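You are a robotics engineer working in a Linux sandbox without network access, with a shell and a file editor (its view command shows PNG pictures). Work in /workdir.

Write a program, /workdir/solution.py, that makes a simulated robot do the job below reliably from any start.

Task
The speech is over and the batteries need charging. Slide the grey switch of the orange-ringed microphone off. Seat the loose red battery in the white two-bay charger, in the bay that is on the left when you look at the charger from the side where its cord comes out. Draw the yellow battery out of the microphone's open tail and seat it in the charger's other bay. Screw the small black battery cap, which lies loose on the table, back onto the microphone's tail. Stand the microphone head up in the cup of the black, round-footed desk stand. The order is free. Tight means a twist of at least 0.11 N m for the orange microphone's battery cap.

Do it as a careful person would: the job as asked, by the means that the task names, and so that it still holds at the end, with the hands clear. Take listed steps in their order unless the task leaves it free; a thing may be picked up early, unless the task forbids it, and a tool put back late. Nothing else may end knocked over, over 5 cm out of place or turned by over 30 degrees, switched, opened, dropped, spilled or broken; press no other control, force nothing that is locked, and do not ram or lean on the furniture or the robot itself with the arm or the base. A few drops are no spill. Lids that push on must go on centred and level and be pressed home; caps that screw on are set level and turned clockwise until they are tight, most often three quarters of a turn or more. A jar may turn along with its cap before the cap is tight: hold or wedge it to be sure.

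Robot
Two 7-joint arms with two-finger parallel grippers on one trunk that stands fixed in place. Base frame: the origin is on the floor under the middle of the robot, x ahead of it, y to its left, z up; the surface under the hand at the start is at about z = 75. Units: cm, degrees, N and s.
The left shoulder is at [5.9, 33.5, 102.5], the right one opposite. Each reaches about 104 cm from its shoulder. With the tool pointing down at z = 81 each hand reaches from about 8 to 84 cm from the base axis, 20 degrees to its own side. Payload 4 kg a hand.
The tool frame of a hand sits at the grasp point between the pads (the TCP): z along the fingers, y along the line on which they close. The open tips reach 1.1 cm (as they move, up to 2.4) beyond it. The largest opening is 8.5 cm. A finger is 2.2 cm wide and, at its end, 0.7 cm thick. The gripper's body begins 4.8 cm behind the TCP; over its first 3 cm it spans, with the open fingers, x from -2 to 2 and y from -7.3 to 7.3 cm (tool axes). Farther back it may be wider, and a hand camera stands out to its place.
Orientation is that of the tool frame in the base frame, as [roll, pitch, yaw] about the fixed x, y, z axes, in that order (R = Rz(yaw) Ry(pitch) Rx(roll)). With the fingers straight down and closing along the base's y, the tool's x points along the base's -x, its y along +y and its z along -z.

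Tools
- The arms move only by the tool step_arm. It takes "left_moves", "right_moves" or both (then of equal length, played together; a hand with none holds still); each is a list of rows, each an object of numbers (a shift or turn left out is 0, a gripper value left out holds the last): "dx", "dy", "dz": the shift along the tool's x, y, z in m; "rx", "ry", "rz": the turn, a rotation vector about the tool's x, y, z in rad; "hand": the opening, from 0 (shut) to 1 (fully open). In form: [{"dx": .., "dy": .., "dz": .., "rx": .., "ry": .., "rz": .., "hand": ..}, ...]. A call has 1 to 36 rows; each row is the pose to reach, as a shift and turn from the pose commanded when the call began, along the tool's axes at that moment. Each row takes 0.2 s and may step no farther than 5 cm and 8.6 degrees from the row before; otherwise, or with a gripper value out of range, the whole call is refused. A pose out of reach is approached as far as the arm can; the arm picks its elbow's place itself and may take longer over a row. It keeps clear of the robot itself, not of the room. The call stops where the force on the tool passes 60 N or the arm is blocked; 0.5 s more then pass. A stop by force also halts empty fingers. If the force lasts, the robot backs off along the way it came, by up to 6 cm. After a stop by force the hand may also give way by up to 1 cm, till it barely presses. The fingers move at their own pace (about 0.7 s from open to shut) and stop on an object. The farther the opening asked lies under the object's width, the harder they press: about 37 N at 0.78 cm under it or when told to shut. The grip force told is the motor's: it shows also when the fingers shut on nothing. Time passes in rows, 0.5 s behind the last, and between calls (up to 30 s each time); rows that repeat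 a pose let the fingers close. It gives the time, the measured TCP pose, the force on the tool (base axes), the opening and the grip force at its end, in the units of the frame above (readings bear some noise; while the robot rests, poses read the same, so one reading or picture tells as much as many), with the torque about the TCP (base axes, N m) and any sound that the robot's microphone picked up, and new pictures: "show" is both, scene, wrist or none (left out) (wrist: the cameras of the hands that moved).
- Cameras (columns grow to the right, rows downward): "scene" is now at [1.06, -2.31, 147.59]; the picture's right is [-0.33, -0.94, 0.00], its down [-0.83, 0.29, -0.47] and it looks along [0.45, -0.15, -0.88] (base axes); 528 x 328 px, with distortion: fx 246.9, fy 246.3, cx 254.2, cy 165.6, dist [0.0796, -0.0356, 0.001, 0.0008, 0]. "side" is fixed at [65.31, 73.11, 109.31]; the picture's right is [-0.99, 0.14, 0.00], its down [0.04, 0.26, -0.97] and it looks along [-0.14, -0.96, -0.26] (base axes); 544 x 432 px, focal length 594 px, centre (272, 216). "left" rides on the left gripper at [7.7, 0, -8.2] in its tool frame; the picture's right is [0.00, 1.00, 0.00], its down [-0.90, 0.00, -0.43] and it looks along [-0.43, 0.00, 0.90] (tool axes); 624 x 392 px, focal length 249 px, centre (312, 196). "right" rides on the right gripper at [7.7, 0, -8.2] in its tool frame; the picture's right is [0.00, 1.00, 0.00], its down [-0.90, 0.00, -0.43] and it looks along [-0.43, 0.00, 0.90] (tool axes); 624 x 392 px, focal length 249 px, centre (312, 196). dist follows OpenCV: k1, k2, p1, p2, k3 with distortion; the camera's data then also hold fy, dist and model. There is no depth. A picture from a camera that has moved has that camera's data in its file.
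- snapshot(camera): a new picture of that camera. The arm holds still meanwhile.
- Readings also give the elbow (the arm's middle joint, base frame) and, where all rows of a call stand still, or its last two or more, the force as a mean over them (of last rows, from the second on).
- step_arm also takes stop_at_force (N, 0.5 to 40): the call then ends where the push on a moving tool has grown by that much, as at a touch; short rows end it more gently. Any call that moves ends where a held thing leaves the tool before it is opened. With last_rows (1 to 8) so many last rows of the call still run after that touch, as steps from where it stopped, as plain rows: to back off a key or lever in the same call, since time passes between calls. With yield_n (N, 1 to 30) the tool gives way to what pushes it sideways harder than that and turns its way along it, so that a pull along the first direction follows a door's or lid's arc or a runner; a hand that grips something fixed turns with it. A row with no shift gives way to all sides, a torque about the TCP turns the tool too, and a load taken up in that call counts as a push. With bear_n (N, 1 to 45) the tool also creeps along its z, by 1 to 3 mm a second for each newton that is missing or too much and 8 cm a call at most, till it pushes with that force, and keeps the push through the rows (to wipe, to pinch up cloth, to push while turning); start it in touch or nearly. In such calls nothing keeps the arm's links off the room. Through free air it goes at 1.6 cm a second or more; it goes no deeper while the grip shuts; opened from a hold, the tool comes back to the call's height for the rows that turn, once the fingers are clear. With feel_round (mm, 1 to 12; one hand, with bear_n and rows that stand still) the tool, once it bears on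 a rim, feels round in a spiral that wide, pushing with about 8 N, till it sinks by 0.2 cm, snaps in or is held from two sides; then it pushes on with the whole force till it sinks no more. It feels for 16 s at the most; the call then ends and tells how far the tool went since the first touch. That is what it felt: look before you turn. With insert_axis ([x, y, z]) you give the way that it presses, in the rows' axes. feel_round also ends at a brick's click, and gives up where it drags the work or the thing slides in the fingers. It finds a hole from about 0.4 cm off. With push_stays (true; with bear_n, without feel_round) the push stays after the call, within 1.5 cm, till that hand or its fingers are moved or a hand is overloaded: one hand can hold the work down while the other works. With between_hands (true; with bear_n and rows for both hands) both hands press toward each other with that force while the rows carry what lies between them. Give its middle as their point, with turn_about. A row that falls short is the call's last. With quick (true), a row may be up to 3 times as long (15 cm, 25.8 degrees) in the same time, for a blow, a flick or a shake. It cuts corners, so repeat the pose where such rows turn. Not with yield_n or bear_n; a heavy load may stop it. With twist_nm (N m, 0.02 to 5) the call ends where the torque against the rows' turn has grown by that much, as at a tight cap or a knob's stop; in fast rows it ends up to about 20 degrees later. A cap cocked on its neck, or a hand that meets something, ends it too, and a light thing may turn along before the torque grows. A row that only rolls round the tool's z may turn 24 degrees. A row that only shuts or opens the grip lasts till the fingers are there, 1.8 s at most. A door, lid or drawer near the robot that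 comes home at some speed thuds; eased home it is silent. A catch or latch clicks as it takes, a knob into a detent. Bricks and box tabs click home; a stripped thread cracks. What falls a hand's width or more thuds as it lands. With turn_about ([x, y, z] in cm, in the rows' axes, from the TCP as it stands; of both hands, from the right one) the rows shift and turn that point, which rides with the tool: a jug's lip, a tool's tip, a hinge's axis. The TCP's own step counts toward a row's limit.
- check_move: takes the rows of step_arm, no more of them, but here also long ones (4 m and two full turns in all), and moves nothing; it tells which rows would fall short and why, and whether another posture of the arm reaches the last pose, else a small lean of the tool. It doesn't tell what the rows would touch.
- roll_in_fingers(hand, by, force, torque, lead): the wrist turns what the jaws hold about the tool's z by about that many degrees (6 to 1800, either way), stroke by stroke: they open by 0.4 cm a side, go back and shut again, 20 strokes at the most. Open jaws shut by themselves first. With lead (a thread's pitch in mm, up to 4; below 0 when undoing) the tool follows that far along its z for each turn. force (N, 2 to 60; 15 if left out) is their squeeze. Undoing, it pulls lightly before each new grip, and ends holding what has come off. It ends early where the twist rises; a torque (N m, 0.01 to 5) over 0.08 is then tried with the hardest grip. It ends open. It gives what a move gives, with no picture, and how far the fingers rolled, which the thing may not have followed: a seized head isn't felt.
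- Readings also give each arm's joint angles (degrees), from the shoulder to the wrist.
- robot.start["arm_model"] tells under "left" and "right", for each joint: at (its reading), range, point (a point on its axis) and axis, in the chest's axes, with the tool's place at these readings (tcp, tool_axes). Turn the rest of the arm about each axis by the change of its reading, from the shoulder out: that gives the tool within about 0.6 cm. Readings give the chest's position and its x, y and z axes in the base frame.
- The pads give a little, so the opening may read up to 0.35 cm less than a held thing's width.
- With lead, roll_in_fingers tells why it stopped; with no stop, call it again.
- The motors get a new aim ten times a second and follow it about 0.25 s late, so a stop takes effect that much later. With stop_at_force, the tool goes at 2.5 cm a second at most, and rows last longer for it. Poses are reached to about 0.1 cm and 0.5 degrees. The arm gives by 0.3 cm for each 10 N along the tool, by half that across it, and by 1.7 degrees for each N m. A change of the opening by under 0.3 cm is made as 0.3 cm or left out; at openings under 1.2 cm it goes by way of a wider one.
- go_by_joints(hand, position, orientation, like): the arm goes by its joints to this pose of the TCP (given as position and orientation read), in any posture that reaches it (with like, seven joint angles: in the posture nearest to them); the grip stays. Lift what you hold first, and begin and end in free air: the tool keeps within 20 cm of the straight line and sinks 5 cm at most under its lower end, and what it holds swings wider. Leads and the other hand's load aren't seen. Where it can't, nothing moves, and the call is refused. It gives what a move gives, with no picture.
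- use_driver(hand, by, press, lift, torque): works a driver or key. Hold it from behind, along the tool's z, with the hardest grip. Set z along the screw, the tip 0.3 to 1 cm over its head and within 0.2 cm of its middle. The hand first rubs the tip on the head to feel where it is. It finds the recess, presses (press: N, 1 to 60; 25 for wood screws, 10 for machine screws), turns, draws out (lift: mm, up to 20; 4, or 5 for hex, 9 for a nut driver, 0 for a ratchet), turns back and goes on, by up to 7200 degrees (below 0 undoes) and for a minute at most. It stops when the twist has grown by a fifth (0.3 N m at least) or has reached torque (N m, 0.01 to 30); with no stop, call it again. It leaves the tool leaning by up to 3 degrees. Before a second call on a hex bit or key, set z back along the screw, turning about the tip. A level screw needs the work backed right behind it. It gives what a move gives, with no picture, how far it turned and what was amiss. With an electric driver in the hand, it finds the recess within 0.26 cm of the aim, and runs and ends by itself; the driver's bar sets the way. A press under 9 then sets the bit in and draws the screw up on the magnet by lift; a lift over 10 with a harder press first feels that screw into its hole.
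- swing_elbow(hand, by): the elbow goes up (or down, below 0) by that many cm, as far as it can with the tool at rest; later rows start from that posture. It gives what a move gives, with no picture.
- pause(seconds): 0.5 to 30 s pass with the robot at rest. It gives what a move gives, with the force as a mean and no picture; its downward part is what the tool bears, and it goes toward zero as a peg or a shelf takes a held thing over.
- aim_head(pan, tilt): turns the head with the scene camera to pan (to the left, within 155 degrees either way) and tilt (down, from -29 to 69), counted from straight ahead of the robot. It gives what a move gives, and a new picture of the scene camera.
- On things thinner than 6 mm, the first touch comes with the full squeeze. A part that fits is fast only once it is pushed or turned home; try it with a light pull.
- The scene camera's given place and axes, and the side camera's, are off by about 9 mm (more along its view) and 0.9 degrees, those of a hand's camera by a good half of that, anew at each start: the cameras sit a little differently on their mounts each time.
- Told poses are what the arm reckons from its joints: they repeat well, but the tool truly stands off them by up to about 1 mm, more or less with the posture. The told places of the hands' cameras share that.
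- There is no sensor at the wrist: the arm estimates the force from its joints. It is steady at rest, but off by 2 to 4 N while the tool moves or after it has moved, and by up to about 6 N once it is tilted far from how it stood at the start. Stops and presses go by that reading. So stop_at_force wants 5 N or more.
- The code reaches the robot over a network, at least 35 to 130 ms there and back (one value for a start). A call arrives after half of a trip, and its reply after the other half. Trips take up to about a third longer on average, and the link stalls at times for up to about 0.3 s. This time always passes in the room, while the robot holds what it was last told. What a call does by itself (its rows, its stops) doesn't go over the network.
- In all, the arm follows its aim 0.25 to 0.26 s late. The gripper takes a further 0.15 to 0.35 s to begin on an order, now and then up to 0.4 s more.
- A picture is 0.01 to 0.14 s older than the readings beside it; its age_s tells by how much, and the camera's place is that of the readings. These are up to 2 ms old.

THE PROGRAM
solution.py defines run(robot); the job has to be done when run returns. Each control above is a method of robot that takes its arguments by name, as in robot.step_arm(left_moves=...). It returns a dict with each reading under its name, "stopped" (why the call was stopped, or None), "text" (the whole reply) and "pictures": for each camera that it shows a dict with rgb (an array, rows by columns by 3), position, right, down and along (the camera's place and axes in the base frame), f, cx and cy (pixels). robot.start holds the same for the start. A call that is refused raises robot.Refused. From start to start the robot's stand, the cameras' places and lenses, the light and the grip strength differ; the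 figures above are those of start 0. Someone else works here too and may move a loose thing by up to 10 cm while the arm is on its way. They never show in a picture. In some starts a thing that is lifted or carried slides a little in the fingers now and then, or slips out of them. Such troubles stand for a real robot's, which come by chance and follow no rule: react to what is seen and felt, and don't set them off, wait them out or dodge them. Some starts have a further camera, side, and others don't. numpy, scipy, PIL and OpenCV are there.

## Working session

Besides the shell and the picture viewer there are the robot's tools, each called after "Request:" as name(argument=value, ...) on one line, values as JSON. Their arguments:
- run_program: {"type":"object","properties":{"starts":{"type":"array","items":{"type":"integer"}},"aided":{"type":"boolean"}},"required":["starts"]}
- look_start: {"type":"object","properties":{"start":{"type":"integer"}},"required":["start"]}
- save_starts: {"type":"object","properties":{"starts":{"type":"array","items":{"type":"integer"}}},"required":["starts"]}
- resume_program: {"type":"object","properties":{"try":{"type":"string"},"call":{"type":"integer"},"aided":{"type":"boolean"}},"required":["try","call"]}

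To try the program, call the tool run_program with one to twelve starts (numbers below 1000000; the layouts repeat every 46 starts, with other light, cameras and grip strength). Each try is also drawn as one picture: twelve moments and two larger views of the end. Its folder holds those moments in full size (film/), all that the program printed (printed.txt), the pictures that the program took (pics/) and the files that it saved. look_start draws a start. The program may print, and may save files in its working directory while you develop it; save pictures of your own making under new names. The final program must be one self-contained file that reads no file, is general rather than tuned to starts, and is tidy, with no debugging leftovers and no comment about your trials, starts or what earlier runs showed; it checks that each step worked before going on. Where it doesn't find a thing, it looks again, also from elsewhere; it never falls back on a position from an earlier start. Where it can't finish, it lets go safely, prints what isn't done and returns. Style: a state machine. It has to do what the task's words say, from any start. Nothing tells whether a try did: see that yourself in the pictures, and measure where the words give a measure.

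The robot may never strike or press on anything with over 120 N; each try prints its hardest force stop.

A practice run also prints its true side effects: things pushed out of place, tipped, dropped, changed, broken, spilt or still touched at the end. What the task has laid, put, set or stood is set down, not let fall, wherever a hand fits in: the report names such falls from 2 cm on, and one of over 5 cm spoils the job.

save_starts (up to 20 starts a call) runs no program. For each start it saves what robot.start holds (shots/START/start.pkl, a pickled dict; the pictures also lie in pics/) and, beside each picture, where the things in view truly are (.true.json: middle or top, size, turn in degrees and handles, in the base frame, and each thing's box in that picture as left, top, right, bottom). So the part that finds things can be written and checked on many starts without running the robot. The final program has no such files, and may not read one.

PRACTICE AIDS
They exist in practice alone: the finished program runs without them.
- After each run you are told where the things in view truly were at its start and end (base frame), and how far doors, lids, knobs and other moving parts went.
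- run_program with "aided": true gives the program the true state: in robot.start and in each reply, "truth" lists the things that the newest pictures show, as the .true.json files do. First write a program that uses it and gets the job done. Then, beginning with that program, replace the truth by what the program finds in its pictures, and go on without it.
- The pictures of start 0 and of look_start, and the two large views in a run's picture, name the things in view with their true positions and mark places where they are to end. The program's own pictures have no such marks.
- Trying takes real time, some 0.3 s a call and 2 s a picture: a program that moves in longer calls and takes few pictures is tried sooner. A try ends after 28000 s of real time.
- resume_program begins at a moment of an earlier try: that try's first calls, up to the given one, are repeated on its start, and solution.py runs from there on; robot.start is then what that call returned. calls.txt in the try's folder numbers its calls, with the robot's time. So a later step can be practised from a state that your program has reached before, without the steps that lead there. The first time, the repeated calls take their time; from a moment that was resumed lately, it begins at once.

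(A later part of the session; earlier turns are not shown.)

```bash
cd /workdir; mkdir -p dev out; cat > dev/survey.py <<'E'
import pickle,json,glob,numpy as np
for s in range(60):
    st=pickle.load(open(f'shots/{s}/start.pkl','rb'))
    T={}
    for f in glob.glob(f'shots/{s}/pics/*.true.json'):
        for t in json.load(open(f))['things']:
            n=t['name']
            if n=='rechargeable cell': n+= ' red' if t['tilt']>=89 else ' yel'
            T[n]=t
    def g(n):
        t=T.get(n)
        if not t: return '-'
        c=t.get('centre',t.get('top'))
        return f"{c} {t.get('yaw','')}"
    print(s,list(st['pictures']),st['left_position'],st['right_position'],st['chest position'],st['head pan, tilt'])
    print('   mic',g('orange-ringed microphone'),'| red',g('rechargeable cell red'),'| yel',g('rechargeable cell yel'),'| chg',g('cell charger'),'| cup',g('cup of the desk stand'))
    if s<8: print('   ',sorted(T))
E
python3 dev/survey.py
```

```text
0 ['scene', 'right', 'left', 'side'] [41.88, 18.97, 107.27] [50.68, -19.55, 105.0] [-0.01, 0.0, 102.47] [-19.1, 61.9]
   mic [60.0, -16.3, 77.1] -90.0 | red [55.4, 7.5, 75.7] -170.0 | yel [60.0, -7.0, 76.6] -90.0 | chg [43.0, 9.0, 76.5] 90.0 | cup [77.0, 15.0, 77.0] 180.0
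    ['applause cassette', 'cell charger', 'charger cord', 'cup of the desk stand', 'left charger bay', 'orange microphone switch', 'orange-ringed microphone', 'pen pot', 'rechargeable cell red', 'rechargeable cell yel', 'reset key', 'right charger bay', 'rubber stamp', 'start and stop key', 'timer plug', 'timer power switch']
1 ['scene', 'right', 'left', 'side'] [44.51, 11.42, 106.79] [39.46, -23.6, 110.94] [0.0, -0.0, 102.48] [-24.9, 54.4]
   mic [65.0, -21.3, 77.1] -90.0 | red [60.4, 2.5, 75.7] -170.0 | yel [65.0, -12.0, 76.6] -90.0 | chg [48.0, 4.0, 76.5] 90.0 | cup [82.0, 10.0, 77.0] 180.0
    ['applause cassette', 'cell charger', 'charger cord', 'charger plug', 'cup of the desk stand', 'left charger bay', 'orange microphone switch', 'orange-ringed microphone', 'pen pot', 'rechargeable cell red', 'rechargeable cell yel', 'reset key', 'right charger bay', 'rubber stamp', 'timer cord', 'timer plug']
2 ['scene', 'right', 'left', 'side'] [43.36, 15.34, 112.29] [40.28, -22.17, 111.75] [-0.01, -0.0, 102.47] [8.1, 55.6]
   mic [70.0, -16.3, 77.1] -90.0 | red [65.4, 7.5, 75.7] -170.0 | yel [70.0, -7.0, 76.6] -90.0 | chg [53.0, 9.0, 76.5] 90.0 | cup [87.0, 15.0, 77.0] 180.0
    ['applause cassette', 'cell charger', 'charger cord', 'charger plug', 'cup of the desk stand', 'left charger bay', 'orange-ringed microphone', 'pen pot', 'rechargeable cell red', 'rechargeable cell yel', 'reset key', 'right charger bay', 'start and stop key', 'timer cord', 'timer plug', 'timer power switch']
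3 ['scene', 'right', 'left', 'side'] [42.37, 18.06, 113.58] [48.66, -24.27, 104.82] [0.01, -0.0, 102.48] [17.0, 56.9]
   mic [65.0, -11.3, 77.1] -90.0 | red [60.4, 12.5, 75.7] -170.0 | yel [65.0, -2.0, 76.6] -90.0 | chg [48.0, 14.0, 76.5] 90.0 | cup [82.0, 20.0, 77.0] 180.0
    ['cell charger', 'charger cord', 'cup of the desk stand', 'left charger bay', 'orange microphone switch', 'orange-ringed microphone', 'rechargeable cell red', 'rechargeable cell yel', 'reset key', 'right charger bay', 'speech length dial', 'speech timer', 'start and stop key', 'timer cord', 'timer plug', 'timer power switch']
4 ['scene', 'right', 'left', 'side'] [43.67, 14.13, 113.39] [41.89, -19.0, 110.01] [-0.0, 0.0, 102.48] [0.0, 48.8]
   mic [65.0, -16.3, 77.1] -90.0 | red [60.4, 7.5, 75.7] -170.0 | yel [65.0, -7.0, 76.6] -90.0 | chg [48.0, 9.0, 76.5] 90.0 | cup [82.0, 15.0, 77.0] 180.0
    ['cell charger', 'charger cord', 'charger plug', 'cup of the desk stand', 'left charger bay', 'orange microphone switch', 'orange-ringed microphone', 'pen pot', 'rechargeable cell red', 'rechargeable cell yel', 'reset key', 'right charger bay', 'start and stop key', 'timer cord', 'timer plug', 'timer power switch']
5 ['scene', 'right', 'left', 'side'] [49.69, 22.12, 104.54] [40.22, -22.34, 111.16] [-0.0, -0.0, 102.48] [-20.2, 51.3]
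   mic [60.0, -16.2, 77.1] -90.0 | red [55.4, 7.5, 75.7] -170.0 | yel [60.0, -7.0, 76.6] -90.0 | chg [43.0, 9.0, 76.5] 90.0 | cup [77.0, 15.0, 77.0] 180.0
    ['applause cassette', 'cell charger', 'cup of the desk stand', 'ink pad', 'ink pad lid', 'left charger bay', 'orange microphone switch', 'orange-ringed microphone', 'rechargeable cell red', 'rechargeable cell yel', 'reset key', 'right charger bay', 'rubber stamp', 'start and stop key', 'timer plug', 'voting card']
6 ['scene', 'right', 'left', 'side'] [36.26, 10.06, 115.18] [37.88, -26.2, 113.84] [0.01, 0.0, 102.47] [-0.1, 53.3]
   mic [65.0, -21.3, 77.1] -90.0 | red [60.4, 2.5, 75.7] -170.0 | yel [65.0, -12.0, 76.6] -90.0 | chg [48.0, 4.0, 76.5] 90.0 | cup [82.0, 10.0, 77.0] 180.0
    ['cell charger', 'charger cord', 'charger plug', 'cup of the desk stand', 'left charger bay', 'orange microphone switch', 'orange-ringed microphone', 'pen pot', 'rechargeable cell red', 'rechargeable cell yel', 'reset key', 'right charger bay', 'start and stop key', 'timer cord', 'timer plug', 'timer power switch']
7 ['scene', 'right', 'left', 'side'] [44.27, 12.28, 105.79] [50.98, -18.85, 104.93] [0.01, -0.02, 102.48] [4.0, 41.1]
   mic [70.0, -16.2, 77.1] -90.0 | red [65.4, 7.5, 75.7] -170.0 | yel [70.0, -7.0, 76.6] -90.0 | chg [53.0, 9.0, 76.5] 90.0 | cup [87.0, 15.0, 77.0] 180.0
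    ['cell charger', 'charger cord', 'charger plug', 'cup of the desk stand', 'left charger bay', 'orange microphone switch', 'orange-ringed microphone', 'pen pot', 'rechargeable cell red', 'rechargeable cell yel', 'reset key', 'right charger bay', 'start and stop key', 'timer cord', 'timer plug', 'timer power switch']
8 ['scene', 'right', 'left', 'side'] [40.35, 22.15, 112.07] [50.6, -19.73, 105.44] [-0.0, -0.01, 102.46] [-17.5, 61.9]
   mic [65.0, -11.2, 77.1] -90.0 | red [60.4, 12.5, 75.7] -170.0 | yel [65.0, -2.0, 76.6] -90.0 | chg [48.0, 14.0, 76.5] 90.0 | cup [82.0, 20.0, 77.0] 180.0
9 ['scene', 'right', 'left', 'side'] [42.73, 17.1, 113.65] [48.4, -24.72, 104.99] [0.01, -0.01, 102.47] [-10.9, 52.2]
   mic [65.0, -16.3, 77.1] -90.0 | red [60.4, 7.5, 75.7] -170.0 | yel [65.0, -7.0, 76.6] -90.0 | chg - | cup [82.0, 15.0, 77.0] 180.0
10 ['scene', 'right', 'left', 'side'] [42.29, 18.04, 109.44] [41.64, -19.45, 107.78] [0.01, 0.0, 102.48] [7.4, 53.2]
   mic [60.0, -16.3, 77.1] -90.0 | red [55.4, 7.5, 75.7] -170.0 | yel [60.0, -7.0, 76.6] -90.0 | chg [43.0, 9.0, 76.5] 90.0 | cup [77.0, 15.0, 77.0] 180.0
11 ['scene', 'right', 'left', 'side'] [45.19, 8.33, 111.16] [37.85, -26.32, 113.53] [-0.01, -0.01, 102.47] [-19.7, 54.3]
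   mic [65.0, -21.3, 77.1] -90.0 | red [60.4, 2.5, 75.7] -170.0 | yel [65.0, -12.0, 76.6] -90.0 | chg [48.0, 4.0, 76.5] 90.0 | cup [82.0, 10.0, 77.0] 180.0
12 ['scene', 'right', 'left', 'side'] [35.92, 11.1, 114.3] [48.46, -24.65, 106.88] [-0.0, -0.02, 102.49] [8.2, 44.4]
   mic [70.0, -16.3, 77.1] -90.0 | red [65.4, 7.5, 75.7] -170.0 | yel [70.0, -7.0, 76.6] -90.0 | chg - | cup [87.0, 15.0, 77.0] 180.0
13 ['scene', 'right', 'left', 'side'] [43.61, 14.49, 110.66] [43.38, -15.27, 112.82] [-0.0, 0.02, 102.46] [11.1, 57.1]
   mic [65.0, -11.3, 77.1] -90.0 | red [60.4, 12.5, 75.7] -170.0 | yel [65.0, -2.0, 76.6] -90.0 | chg [48.0, 14.0, 76.5] 90.0 | cup [82.0, 20.0, 77.0] 180.0
14 ['scene', 'right', 'left', 'side'] [43.49, 14.86, 109.73] [40.58, -21.62, 114.13] [-0.01, -0.0, 102.48] [-2.4, 46.1]
   mic [65.0, -16.2, 77.1] -90.0 | red [60.4, 7.5, 75.7] -170.0 | yel [65.0, -7.0, 76.6] -90.0 | chg [48.0, 9.0, 76.5] 90.0 | cup [82.0, 15.0, 77.0] 180.0
15 ['scene', 'right', 'left', 'side'] [43.96, 13.49, 112.69] [49.38, -22.69, 106.77] [0.0, -0.01, 102.47] [8.9, 60.3]
   mic [60.0, -16.3, 77.1] -90.0 | red [55.4, 7.5, 75.7] -170.0 | yel [60.0, -7.0, 76.6] -90.0 | chg [43.0, 9.0, 76.5] 90.0 | cup [77.0, 15.0, 77.0] 180.0
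16 ['scene', 'right', 'left', 'side'] [43.47, 15.01, 105.92] [48.21, -25.01, 106.86] [0.0, -0.0, 102.48] [6.5, 46.1]
   mic [65.0, -21.3, 77.1] -90.0 | red [60.4, 2.5, 75.7] -170.0 | yel [65.0, -12.0, 76.6] -90.0 | chg [48.0, 4.0, 76.5] 90.0 | cup [82.0, 10.0, 77.0] 180.0
17 ['scene', 'right', 'left', 'side'] [42.33, 17.98, 110.85] [40.28, -22.28, 114.88] [0.01, -0.01, 102.48] [-18.7, 55.9]
   mic [70.0, -16.3, 77.1] -90.0 | red [65.4, 7.5, 75.7] -170.0 | yel [70.0, -7.0, 76.6] -90.0 | chg [53.0, 9.0, 76.5] 90.0 | cup [87.0, 15.0, 77.0] 180.0
18 ['scene', 'right', 'left', 'side'] [48.62, 24.34, 106.03] [42.53, -17.41, 113.17] [0.02, -0.0, 102.49] [3.1, 54.5]
   mic [65.0, -11.3, 77.1] -90.0 | red [60.4, 12.5, 75.7] -170.0 | yel [65.0, -2.0, 76.6] -90.0 | chg [48.0, 14.0, 76.5] 90.0 | cup [82.0, 20.0, 77.0] 180.0
19 ['scene', 'right', 'left', 'side'] [36.32, 9.83, 115.04] [41.91, -18.95, 109.45] [-0.0, 0.0, 102.48] [-8.4, 45.5]
   mic [65.0, -16.3, 77.1] -90.0 | red [60.4, 7.5, 75.7] -170.0 | yel [65.0, -7.0, 76.6] -90.0 | chg [48.0, 9.0, 76.5] 90.0 | cup [82.0, 15.0, 77.0] 180.0
20 ['scene', 'right', 'left', 'side'] [42.68, 17.08, 107.97] [40.5, -21.62, 109.64] [-0.02, -0.01, 102.48] [-16.4, 58.7]
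   mic [60.0, -16.3, 77.1] -90.0 | red [55.4, 7.5, 75.7] -170.0 | yel [60.0, -7.0, 76.6] -90.0 | chg [43.0, 9.0, 76.5] 90.0 | cup [77.0, 15.0, 77.0] 180.0
21 ['scene', 'right', 'left', 'side'] [43.7, 14.21, 106.22] [50.07, -35.83, 104.81] [-0.01, -0.01, 102.48] [-12.4, 57.2]
   mic [65.0, -21.3, 77.1] -90.0 | red [60.4, 2.5, 75.7] -170.0 | yel [65.0, -12.0, 76.6] -90.0 | chg [48.0, 4.0, 76.5] 90.0 | cup [82.0, 10.0, 77.0] 180.0
22 ['scene', 'right', 'left', 'side'] [42.31, 17.99, 114.1] [41.78, -19.2, 114.28] [0.01, 0.01, 102.48] [-12.8, 56.9]
   mic [70.0, -16.3, 77.1] -90.0 | red [65.4, 7.5, 75.7] -170.0 | yel [70.0, -7.0, 76.6] -90.0 | chg [53.0, 9.0, 76.5] 90.0 | cup [87.0, 15.0, 77.0] 180.0
23 ['scene', 'right', 'left', 'side'] [41.18, 20.48, 111.04] [43.77, -13.97, 105.46] [-0.01, 0.0, 102.47] [-1.9, 56.9]
   mic [65.0, -11.3, 77.1] -90.0 | red [60.4, 12.5, 75.7] -170.0 | yel [65.0, -2.0, 76.6] -90.0 | chg [48.0, 14.0, 76.5] 90.0 | cup [82.0, 20.0, 77.0] 180.0
24 ['scene', 'right', 'left', 'side'] [41.86, 19.02, 112.02] [46.32, -28.47, 108.48] [-0.01, -0.01, 102.48] [7.0, 57.5]
   mic [65.0, -16.3, 77.1] -90.0 | red [60.4, 7.5, 75.7] -170.0 | yel [65.0, -7.0, 76.6] -90.0 | chg [48.0, 9.0, 76.5] 90.0 | cup [82.0, 15.0, 77.0] 180.0
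25 ['scene', 'right', 'left', 'side'] [44.6, 11.52, 111.6] [42.68, -17.16, 113.77] [-0.01, -0.01, 102.48] [-9.3, 63.7]
   mic [60.0, -16.3, 77.1] -90.0 | red [55.4, 7.5, 75.7] -170.0 | yel [60.0, -7.0, 76.6] -90.0 | chg [43.0, 9.0, 76.5] 90.0 | cup [77.0, 15.0, 77.0] 180.0
26 ['scene', 'right', 'left', 'side'] [44.48, 11.77, 112.76] [39.29, -23.98, 113.66] [-0.0, 0.0, 102.48] [-4.0, 50.2]
   mic [65.0, -21.2, 77.1] -90.0 | red [60.4, 2.5, 75.7] -170.0 | yel [65.0, -12.0, 76.6] -90.0 | chg [48.0, 4.0, 76.5] 90.0 | cup [82.0, 10.0, 77.0] 180.0
27 ['scene', 'right', 'left', 'side'] [35.8, 11.67, 114.5] [49.11, -23.3, 106.42] [0.02, -0.01, 102.47] [-11.3, 45.6]
   mic [70.0, -16.3, 77.1] -90.0 | red [65.4, 7.5, 75.7] -170.0 | yel [70.0, -7.0, 76.6] -90.0 | chg - | cup [87.0, 15.0, 77.0] 180.0
28 ['scene', 'right', 'left', 'side'] [42.25, 18.14, 108.81] [41.39, -20.07, 112.63] [0.0, 0.02, 102.46] [5.6, 56.4]
   mic [65.0, -11.3, 77.1] -90.0 | red [60.4, 12.5, 75.7] -170.0 | yel [65.0, -2.0, 76.6] -90.0 | chg [48.0, 14.0, 76.5] 90.0 | cup [82.0, 20.0, 77.0] 180.0
29 ['scene', 'right', 'left', 'side'] [43.45, 15.15, 109.96] [42.29, -18.12, 107.83] [-0.0, 0.02, 102.47] [10.3, 44.4]
   mic [65.0, -16.3, 77.1] -90.0 | red [60.4, 7.5, 75.7] -170.0 | yel [65.0, -7.0, 76.6] -90.0 | chg [48.0, 9.0, 76.5] 90.0 | cup [82.0, 15.0, 77.0] 180.0
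30 ['scene', 'right', 'left', 'side'] [44.76, 10.39, 111.85] [43.87, -32.06, 111.35] [-0.0, 0.0, 102.47] [4.9, 43.7]
   mic [65.0, -21.3, 77.1] -90.0 | red [60.4, 2.5, 75.7] -170.0 | yel [65.0, -12.0, 76.6] -90.0 | chg [48.0, 4.0, 76.5] 90.0 | cup [82.0, 10.0, 77.0] 180.0
31 ['scene', 'right', 'left', 'side'] [50.13, 21.18, 105.3] [29.84, -58.32, 106.71] [0.01, -0.02, 102.5] [-6.3, 40.7]
   mic [70.0, -16.3, 77.1] -90.0 | red [65.4, 7.5, 75.7] -170.0 | yel [70.0, -7.0, 76.6] -90.0 | chg [53.0, 9.0, 76.5] 90.0 | cup [87.0, 15.0, 77.0] 180.0
32 ['scene', 'right', 'left', 'side'] [40.9, 21.0, 115.19] [42.52, -17.56, 109.43] [-0.01, 0.02, 102.49] [-18.3, 44.7]
   mic [65.0, -11.2, 77.1] -90.0 | red [60.4, 12.5, 75.7] -170.0 | yel [65.0, -2.0, 76.6] -90.0 | chg [48.0, 14.0, 76.5] 90.0 | cup [82.0, 20.0, 77.0] 180.0
33 ['scene', 'right', 'left', 'side'] [42.85, 16.63, 106.92] [48.36, -24.85, 105.47] [0.01, -0.01, 102.48] [-21.8, 46.0]
   mic [65.0, -16.3, 77.1] -90.0 | red [60.4, 7.5, 75.7] -170.0 | yel [65.0, -7.0, 76.6] -90.0 | chg [48.0, 9.0, 76.5] 90.0 | cup [82.0, 15.0, 77.0] 180.0
34 ['scene', 'right', 'left', 'side'] [44.62, 11.29, 106.26] [39.58, -23.38, 111.76] [-0.01, 0.0, 102.48] [-17.9, 44.1]
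   mic [65.0, -21.3, 77.1] -90.0 | red [60.4, 2.5, 75.7] -170.0 | yel [65.0, -12.0, 76.6] -90.0 | chg [48.0, 4.0, 76.5] 90.0 | cup [82.0, 10.0, 77.0] 180.0
35 ['scene', 'right', 'left', 'side'] [43.01, 16.34, 108.36] [40.61, -21.56, 114.39] [-0.0, 0.0, 102.48] [5.5, 40.7]
   mic [70.0, -16.3, 77.1] -90.0 | red [65.4, 7.5, 75.7] -170.0 | yel [70.0, -7.0, 76.6] -90.0 | chg [53.0, 9.0, 76.5] 90.0 | cup [87.0, 15.0, 77.0] 180.0
36 ['scene', 'right', 'left', 'side'] [41.27, 20.44, 111.49] [43.78, -14.02, 105.82] [-0.0, 0.0, 102.47] [9.1, 48.3]
   mic [65.0, -11.3, 77.1] -90.0 | red [60.4, 12.5, 75.7] -170.0 | yel [65.0, -2.0, 76.6] -90.0 | chg [48.0, 14.0, 76.5] 90.0 | cup [82.0, 20.0, 77.0] 180.0
37 ['scene', 'right', 'left', 'side'] [41.62, 19.49, 109.33] [49.16, -23.17, 107.17] [0.01, 0.01, 102.48] [-14.8, 51.4]
   mic [65.0, -16.2, 77.1] -90.0 | red [60.4, 7.5, 75.7] -170.0 | yel [65.0, -7.0, 76.6] -90.0 | chg [48.0, 9.0, 76.5] 90.0 | cup [82.0, 15.0, 77.0] 180.0
38 ['scene', 'right', 'left', 'side'] [43.18, 15.94, 114.35] [43.68, -14.36, 111.81] [-0.0, -0.01, 102.47] [-11.3, 45.5]
   mic [65.0, -11.3, 77.1] -90.0 | red [60.4, 12.5, 75.7] -170.0 | yel [65.0, -2.0, 76.6] -90.0 | chg [48.0, 14.0, 76.5] 90.0 | cup [82.0, 20.0, 77.0] 180.0
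39 ['scene', 'right', 'left', 'side'] [43.61, 14.69, 112.42] [48.44, -24.67, 105.48] [0.01, -0.0, 102.47] [-2.2, 41.5]
   mic [65.0, -16.3, 77.1] -90.0 | red [60.4, 7.5, 75.7] -170.0 | yel [65.0, -7.0, 76.6] -90.0 | chg [48.0, 9.0, 76.5] 90.0 | cup [82.0, 15.0, 77.0] 180.0
40 ['scene', 'right', 'left', 'side'] [41.81, 19.12, 112.5] [42.56, -17.4, 113.07] [-0.01, 0.0, 102.48] [2.6, 55.2]
   mic [65.0, -11.3, 77.1] -90.0 | red [60.4, 12.5, 75.7] -170.0 | yel [65.0, -2.0, 76.6] -90.0 | chg [48.0, 14.0, 76.5] 90.0 | cup [82.0, 20.0, 77.0] 180.0
41 ['scene', 'right', 'left', 'side'] [42.62, 17.28, 108.46] [48.34, -24.79, 106.6] [-0.01, 0.0, 102.47] [-1.2, 49.5]
   mic [65.0, -16.3, 77.1] -90.0 | red [60.4, 7.5, 75.7] -170.0 | yel [65.0, -7.0, 76.6] -90.0 | chg [48.0, 9.0, 76.5] 90.0 | cup [82.0, 15.0, 77.0] 180.0
42 ['scene', 'right', 'left', 'side'] [42.47, 17.57, 110.53] [40.81, -21.05, 112.57] [-0.0, -0.01, 102.48] [-16.2, 43.6]
   mic [65.0, -11.3, 77.1] -90.0 | red [60.4, 12.5, 75.7] -170.0 | yel [65.0, -2.0, 76.6] -90.0 | chg [48.0, 14.0, 76.5] 90.0 | cup [82.0, 20.0, 77.0] 180.0
43 ['scene', 'right', 'left', 'side'] [44.14, 12.89, 109.07] [41.64, -19.66, 114.84] [0.0, 0.01, 102.48] [-14.2, 53.4]
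   mic [65.0, -16.3, 77.1] -90.0 | red [60.4, 7.5, 75.7] -170.0 | yel [65.0, -7.0, 76.6] -90.0 | chg [48.0, 9.0, 76.5] 90.0 | cup [82.0, 15.0, 77.0] 180.0
44 ['scene', 'right', 'left', 'side'] [41.9, 18.9, 112.09] [40.03, -22.66, 109.63] [-0.0, -0.0, 102.48] [10.6, 55.9]
   mic [65.0, -16.2, 77.1] -90.0 | red [60.4, 7.5, 75.7] -170.0 | yel [65.0, -7.0, 76.6] -90.0 | chg [48.0, 9.0, 76.5] 90.0 | cup [82.0, 15.0, 77.0] 180.0
45 ['scene', 'right', 'left', 'side'] [43.81, 13.86, 104.82] [46.61, -28.0, 109.18] [0.0, -0.0, 102.49] [0.8, 53.6]
   mic [65.0, -16.3, 77.1] -90.0 | red [60.4, 7.5, 75.7] -170.0 | yel [65.0, -7.0, 76.6] -90.0 | chg [48.0, 9.0, 76.5] 90.0 | cup [82.0, 15.0, 77.0] 180.0
46 ['scene', 'right', 'left', 'side'] [50.39, 20.39, 104.5] [49.45, -22.54, 105.98] [0.01, 0.0, 102.48] [-17.1, 56.3]
   mic [60.0, -16.3, 77.1] -90.0 | red [55.4, 7.5, 75.7] -170.0 | yel [60.0, -7.0, 76.6] -90.0 | chg [43.0, 9.0, 76.5] 90.0 | cup [77.0, 15.0, 77.0] 180.0
47 ['scene', 'right', 'left', 'side'] [45.15, 8.65, 112.01] [39.77, -23.17, 110.42] [-0.01, -0.02, 102.47] [-14.9, 52.4]
   mic [65.0, -21.2, 77.1] -90.0 | red [60.4, 2.5, 75.7] -170.0 | yel [65.0, -12.0, 76.6] -90.0 | chg [48.0, 4.0, 76.5] 90.0 | cup [82.0, 10.0, 77.0] 180.0
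48 ['scene', 'right', 'left', 'side'] [42.13, 18.42, 107.56] [41.11, -20.66, 112.09] [-0.01, 0.0, 102.45] [-7.7, 47.1]
   mic [70.0, -16.2, 77.1] -90.0 | red [65.4, 7.5, 75.7] -170.0 | yel [70.0, -7.0, 76.6] -90.0 | chg [53.0, 9.0, 76.5] 90.0 | cup [87.0, 15.0, 77.0] 180.0
49 ['scene', 'right', 'left', 'side'] [47.36, 26.64, 108.54] [42.54, -17.49, 115.23] [0.01, -0.02, 102.47] [-18.4, 59.8]
   mic [65.0, -11.3, 77.1] -90.0 | red [60.4, 12.5, 75.7] -170.0 | yel [65.0, -2.0, 76.6] -90.0 | chg [48.0, 14.0, 76.5] 90.0 | cup [82.0, 20.0, 77.0] 180.0
50 ['scene', 'right', 'left', 'side'] [42.24, 18.13, 108.73] [39.31, -23.8, 112.85] [0.0, -0.0, 102.47] [-4.4, 47.3]
   mic [65.0, -16.3, 77.1] -90.0 | red [60.4, 7.5, 75.7] -170.0 | yel [65.0, -7.0, 76.6] -90.0 | chg [48.0, 9.0, 76.5] 90.0 | cup [82.0, 15.0, 77.0] 180.0
51 ['scene', 'right', 'left', 'side'] [44.5, 11.45, 110.95] [41.16, -20.49, 107.98] [0.01, 0.01, 102.47] [-16.2, 58.1]
   mic [60.0, -16.3, 77.1] -90.0 | red [55.4, 7.5, 75.7] -170.0 | yel [60.0, -7.0, 76.6] -90.0 | chg [43.0, 9.0, 76.5] 90.0 | cup [77.0, 15.0, 77.0] 180.0
52 ['scene', 'right', 'left', 'side'] [44.84, 10.19, 104.58] [48.09, -25.37, 107.41] [-0.01, 0.01, 102.48] [5.9, 57.0]
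   mic [65.0, -21.3, 77.1] -90.0 | red [60.4, 2.5, 75.7] -170.0 | yel [65.0, -12.0, 76.6] -90.0 | chg [48.0, 4.0, 76.5] 90.0 | cup [82.0, 10.0, 77.0] 180.0
53 ['scene', 'right', 'left', 'side'] [41.93, 18.88, 111.6] [43.0, -16.35, 110.83] [0.0, -0.0, 102.47] [-12.1, 38.2]
   mic [70.0, -16.2, 77.1] -90.0 | red [65.4, 7.5, 75.7] -170.0 | yel [70.0, -7.0, 76.6] -90.0 | chg [53.0, 9.0, 76.5] 90.0 | cup [87.0, 15.0, 77.0] 180.0
54 ['scene', 'right', 'left', 'side'] [49.15, 23.21, 104.57] [42.13, -18.43, 112.46] [-0.02, -0.02, 102.47] [7.9, 51.2]
   mic [65.0, -11.3, 77.1] -90.0 | red [60.4, 12.5, 75.7] -170.0 | yel [65.0, -2.0, 76.6] -90.0 | chg [48.0, 14.0, 76.5] 90.0 | cup [82.0, 20.0, 77.0] 180.0
55 ['scene', 'right', 'left', 'side'] [35.97, 10.99, 115.3] [46.2, -28.66, 105.1] [0.01, 0.0, 102.47] [10.1, 40.4]
   mic [65.0, -16.3, 77.1] -90.0 | red [60.4, 7.5, 75.7] -170.0 | yel [65.0, -7.0, 76.6] -90.0 | chg - | cup [82.0, 15.0, 77.0] 180.0
56 ['scene', 'right', 'left', 'side'] [43.58, 14.69, 106.71] [40.44, -21.89, 110.05] [0.01, -0.0, 102.49] [16.0, 51.7]
   mic [60.0, -16.3, 77.1] -90.0 | red [55.4, 7.5, 75.7] -170.0 | yel [60.0, -7.0, 76.6] -90.0 | chg [43.0, 9.0, 76.5] 90.0 | cup [77.0, 15.0, 77.0] 180.0
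57 ['scene', 'right', 'left', 'side'] [43.65, 14.46, 109.95] [44.5, -31.19, 108.15] [0.0, 0.0, 102.47] [-5.2, 50.1]
   mic [65.0, -21.3, 77.1] -90.0 | red [60.4, 2.5, 75.7] -170.0 | yel [65.0, -12.0, 76.6] -90.0 | chg [48.0, 4.0, 76.5] 90.0 | cup [82.0, 10.0, 77.0] 180.0
58 ['scene', 'right', 'left', 'side'] [49.58, 22.28, 105.73] [42.91, -16.58, 109.17] [-0.0, 0.0, 102.49] [-7.3, 52.2]
   mic [70.0, -16.2, 77.1] -90.0 | red [65.4, 7.5, 75.7] -170.0 | yel [70.0, -7.0, 76.6] -90.0 | chg [53.0, 9.0, 76.5] 90.0 | cup [87.0, 15.0, 77.0] 180.0
59 ['scene', 'right', 'left', 'side'] [47.74, 25.92, 104.57] [49.73, -21.71, 106.34] [-0.0, -0.0, 102.48] [-16.2, 50.4]
   mic [65.0, -11.2, 77.1] -90.0 | red [60.4, 12.5, 75.7] -170.0 | yel [65.0, -2.0, 76.6] -90.0 | chg [48.0, 14.0, 76.5] 90.0 | cup [82.0, 20.0, 77.0] 180.0
```

```bash
cd /workdir; cat > dev/mont.py <<'E'
import pickle,sys,numpy as np,cv2
def load(s): return pickle.load(open(f'/workdir/shots/{s}/start.pkl','rb'))
def save(n,im): cv2.imwrite('/workdir/out/'+n,im[:,:,::-1])
if __name__=='__main__':
    st=load(0)
    save('a.png',cv2.resize(st['pictures']['right']['rgb'],None,fx=2.5,fy=2.5,interpolation=cv2.INTER_CUBIC))
    save('b.png',cv2.resize(st['pictures']['side']['rgb'],None,fx=2.5,fy=2.5,interpolation=cv2.INTER_CUBIC))
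    rows=[np.hstack([load(s)['pictures'][c]['rgb'] for s in ss]) for c,ss in [('right',(1,2,3)),('left',(1,2,3)),('right',(4,5,6)),('left',(4,5,6))] ] if len({load(s)['pictures'][c]['rgb'].shape for s in range(1,7) for c in ('left','right')})==1 else None
    for s in range(12): print(s,{c:(p['rgb'].shape,p['f'],p.get('dist')) for c,p in load(s)['pictures'].items()})
    if rows: save('c.png',np.vstack(rows))
E
python3 dev/mont.py
```

```text
0 {'scene': ((328, 528, 3), 246.9, array([ 0.0796, -0.0356,  0.001 ,  0.0008,  0.    ])), 'right': ((392, 624, 3), 249.3, None), 'left': ((392, 624, 3), 249.3, None), 'side': ((432, 544, 3), 593.5, None)}
1 {'scene': ((328, 528, 3), 254.0, array([ 0.0796, -0.0356,  0.001 ,  0.0008,  0.    ])), 'right': ((392, 624, 3), 249.3, None), 'left': ((392, 624, 3), 249.3, None), 'side': ((432, 544, 3), 492.1, None)}
2 {'scene': ((328, 528, 3), 231.5, array([ 0.0796, -0.0356,  0.001 ,  0.0008,  0.    ])), 'right': ((392, 624, 3), 249.3, None), 'left': ((392, 624, 3), 249.3, None), 'side': ((432, 544, 3), 561.4, None)}
3 {'scene': ((328, 528, 3), 231.1, array([ 0.0796, -0.0356,  0.001 ,  0.0008,  0.    ])), 'right': ((392, 624, 3), 249.3, None), 'left': ((392, 624, 3), 249.3, None), 'side': ((432, 544, 3), 592.0, None)}
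4 {'scene': ((328, 528, 3), 249.3, array([ 0.0796, -0.0356,  0.001 ,  0.0008,  0.    ])), 'right': ((392, 624, 3), 249.3, None), 'left': ((392, 624, 3), 249.3, None), 'side': ((432, 544, 3), 580.9, None)}
5 {'scene': ((328, 528, 3), 262.6, array([ 0.0796, -0.0356,  0.001 ,  0.0008,  0.    ])), 'right': ((392, 624, 3), 249.3, None), 'left': ((392, 624, 3), 249.3, None), 'side': ((432, 544, 3), 593.5, None)}
6 {'scene': ((328, 528, 3), 212.2, array([ 0.0796, -0.0356,  0.001 ,  0.0008,  0.    ])), 'right': ((392, 624, 3), 249.3, None), 'left': ((392, 624, 3), 249.3, None), 'side': ((432, 544, 3), 593.5, None)}
7 {'scene': ((328, 528, 3), 238.5, array([ 0.0796, -0.0356,  0.001 ,  0.0008,  0.    ])), 'right': ((392, 624, 3), 249.3, None), 'left': ((392, 624, 3), 249.3, None), 'side': ((432, 544, 3), 593.5, None)}
8 {'scene': ((328, 528, 3), 209.5, array([ 0.0796, -0.0356,  0.001 ,  0.0008,  0.    ])), 'right': ((392, 624, 3), 249.3, None), 'left': ((392, 624, 3), 249.3, None), 'side': ((432, 544, 3), 593.5, None)}
9 {'scene': ((328, 528, 3), 262.6, array([ 0.0796, -0.0356,  0.001 ,  0.0008,  0.    ])), 'right': ((392, 624, 3), 249.3, None), 'left': ((392, 624, 3), 249.3, None), 'side': ((432, 544, 3), 587.5, None)}
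10 {'scene': ((328, 528, 3), 242.4, array([ 0.0796, -0.0356,  0.001 ,  0.0008,  0.    ])), 'right': ((392, 624, 3), 249.3, None), 'left': ((392, 624, 3), 249.3, None), 'side': ((432, 544, 3), 593.5, None)}
11 {'scene': ((328, 528, 3), 229.0, array([ 0.0796, -0.0356,  0.001 ,  0.0008,  0.    ])), 'right': ((392, 624, 3), 249.3, None), 'left': ((392, 624, 3), 249.3, None), 'side': ((432, 544, 3), 548.3, None)}
```

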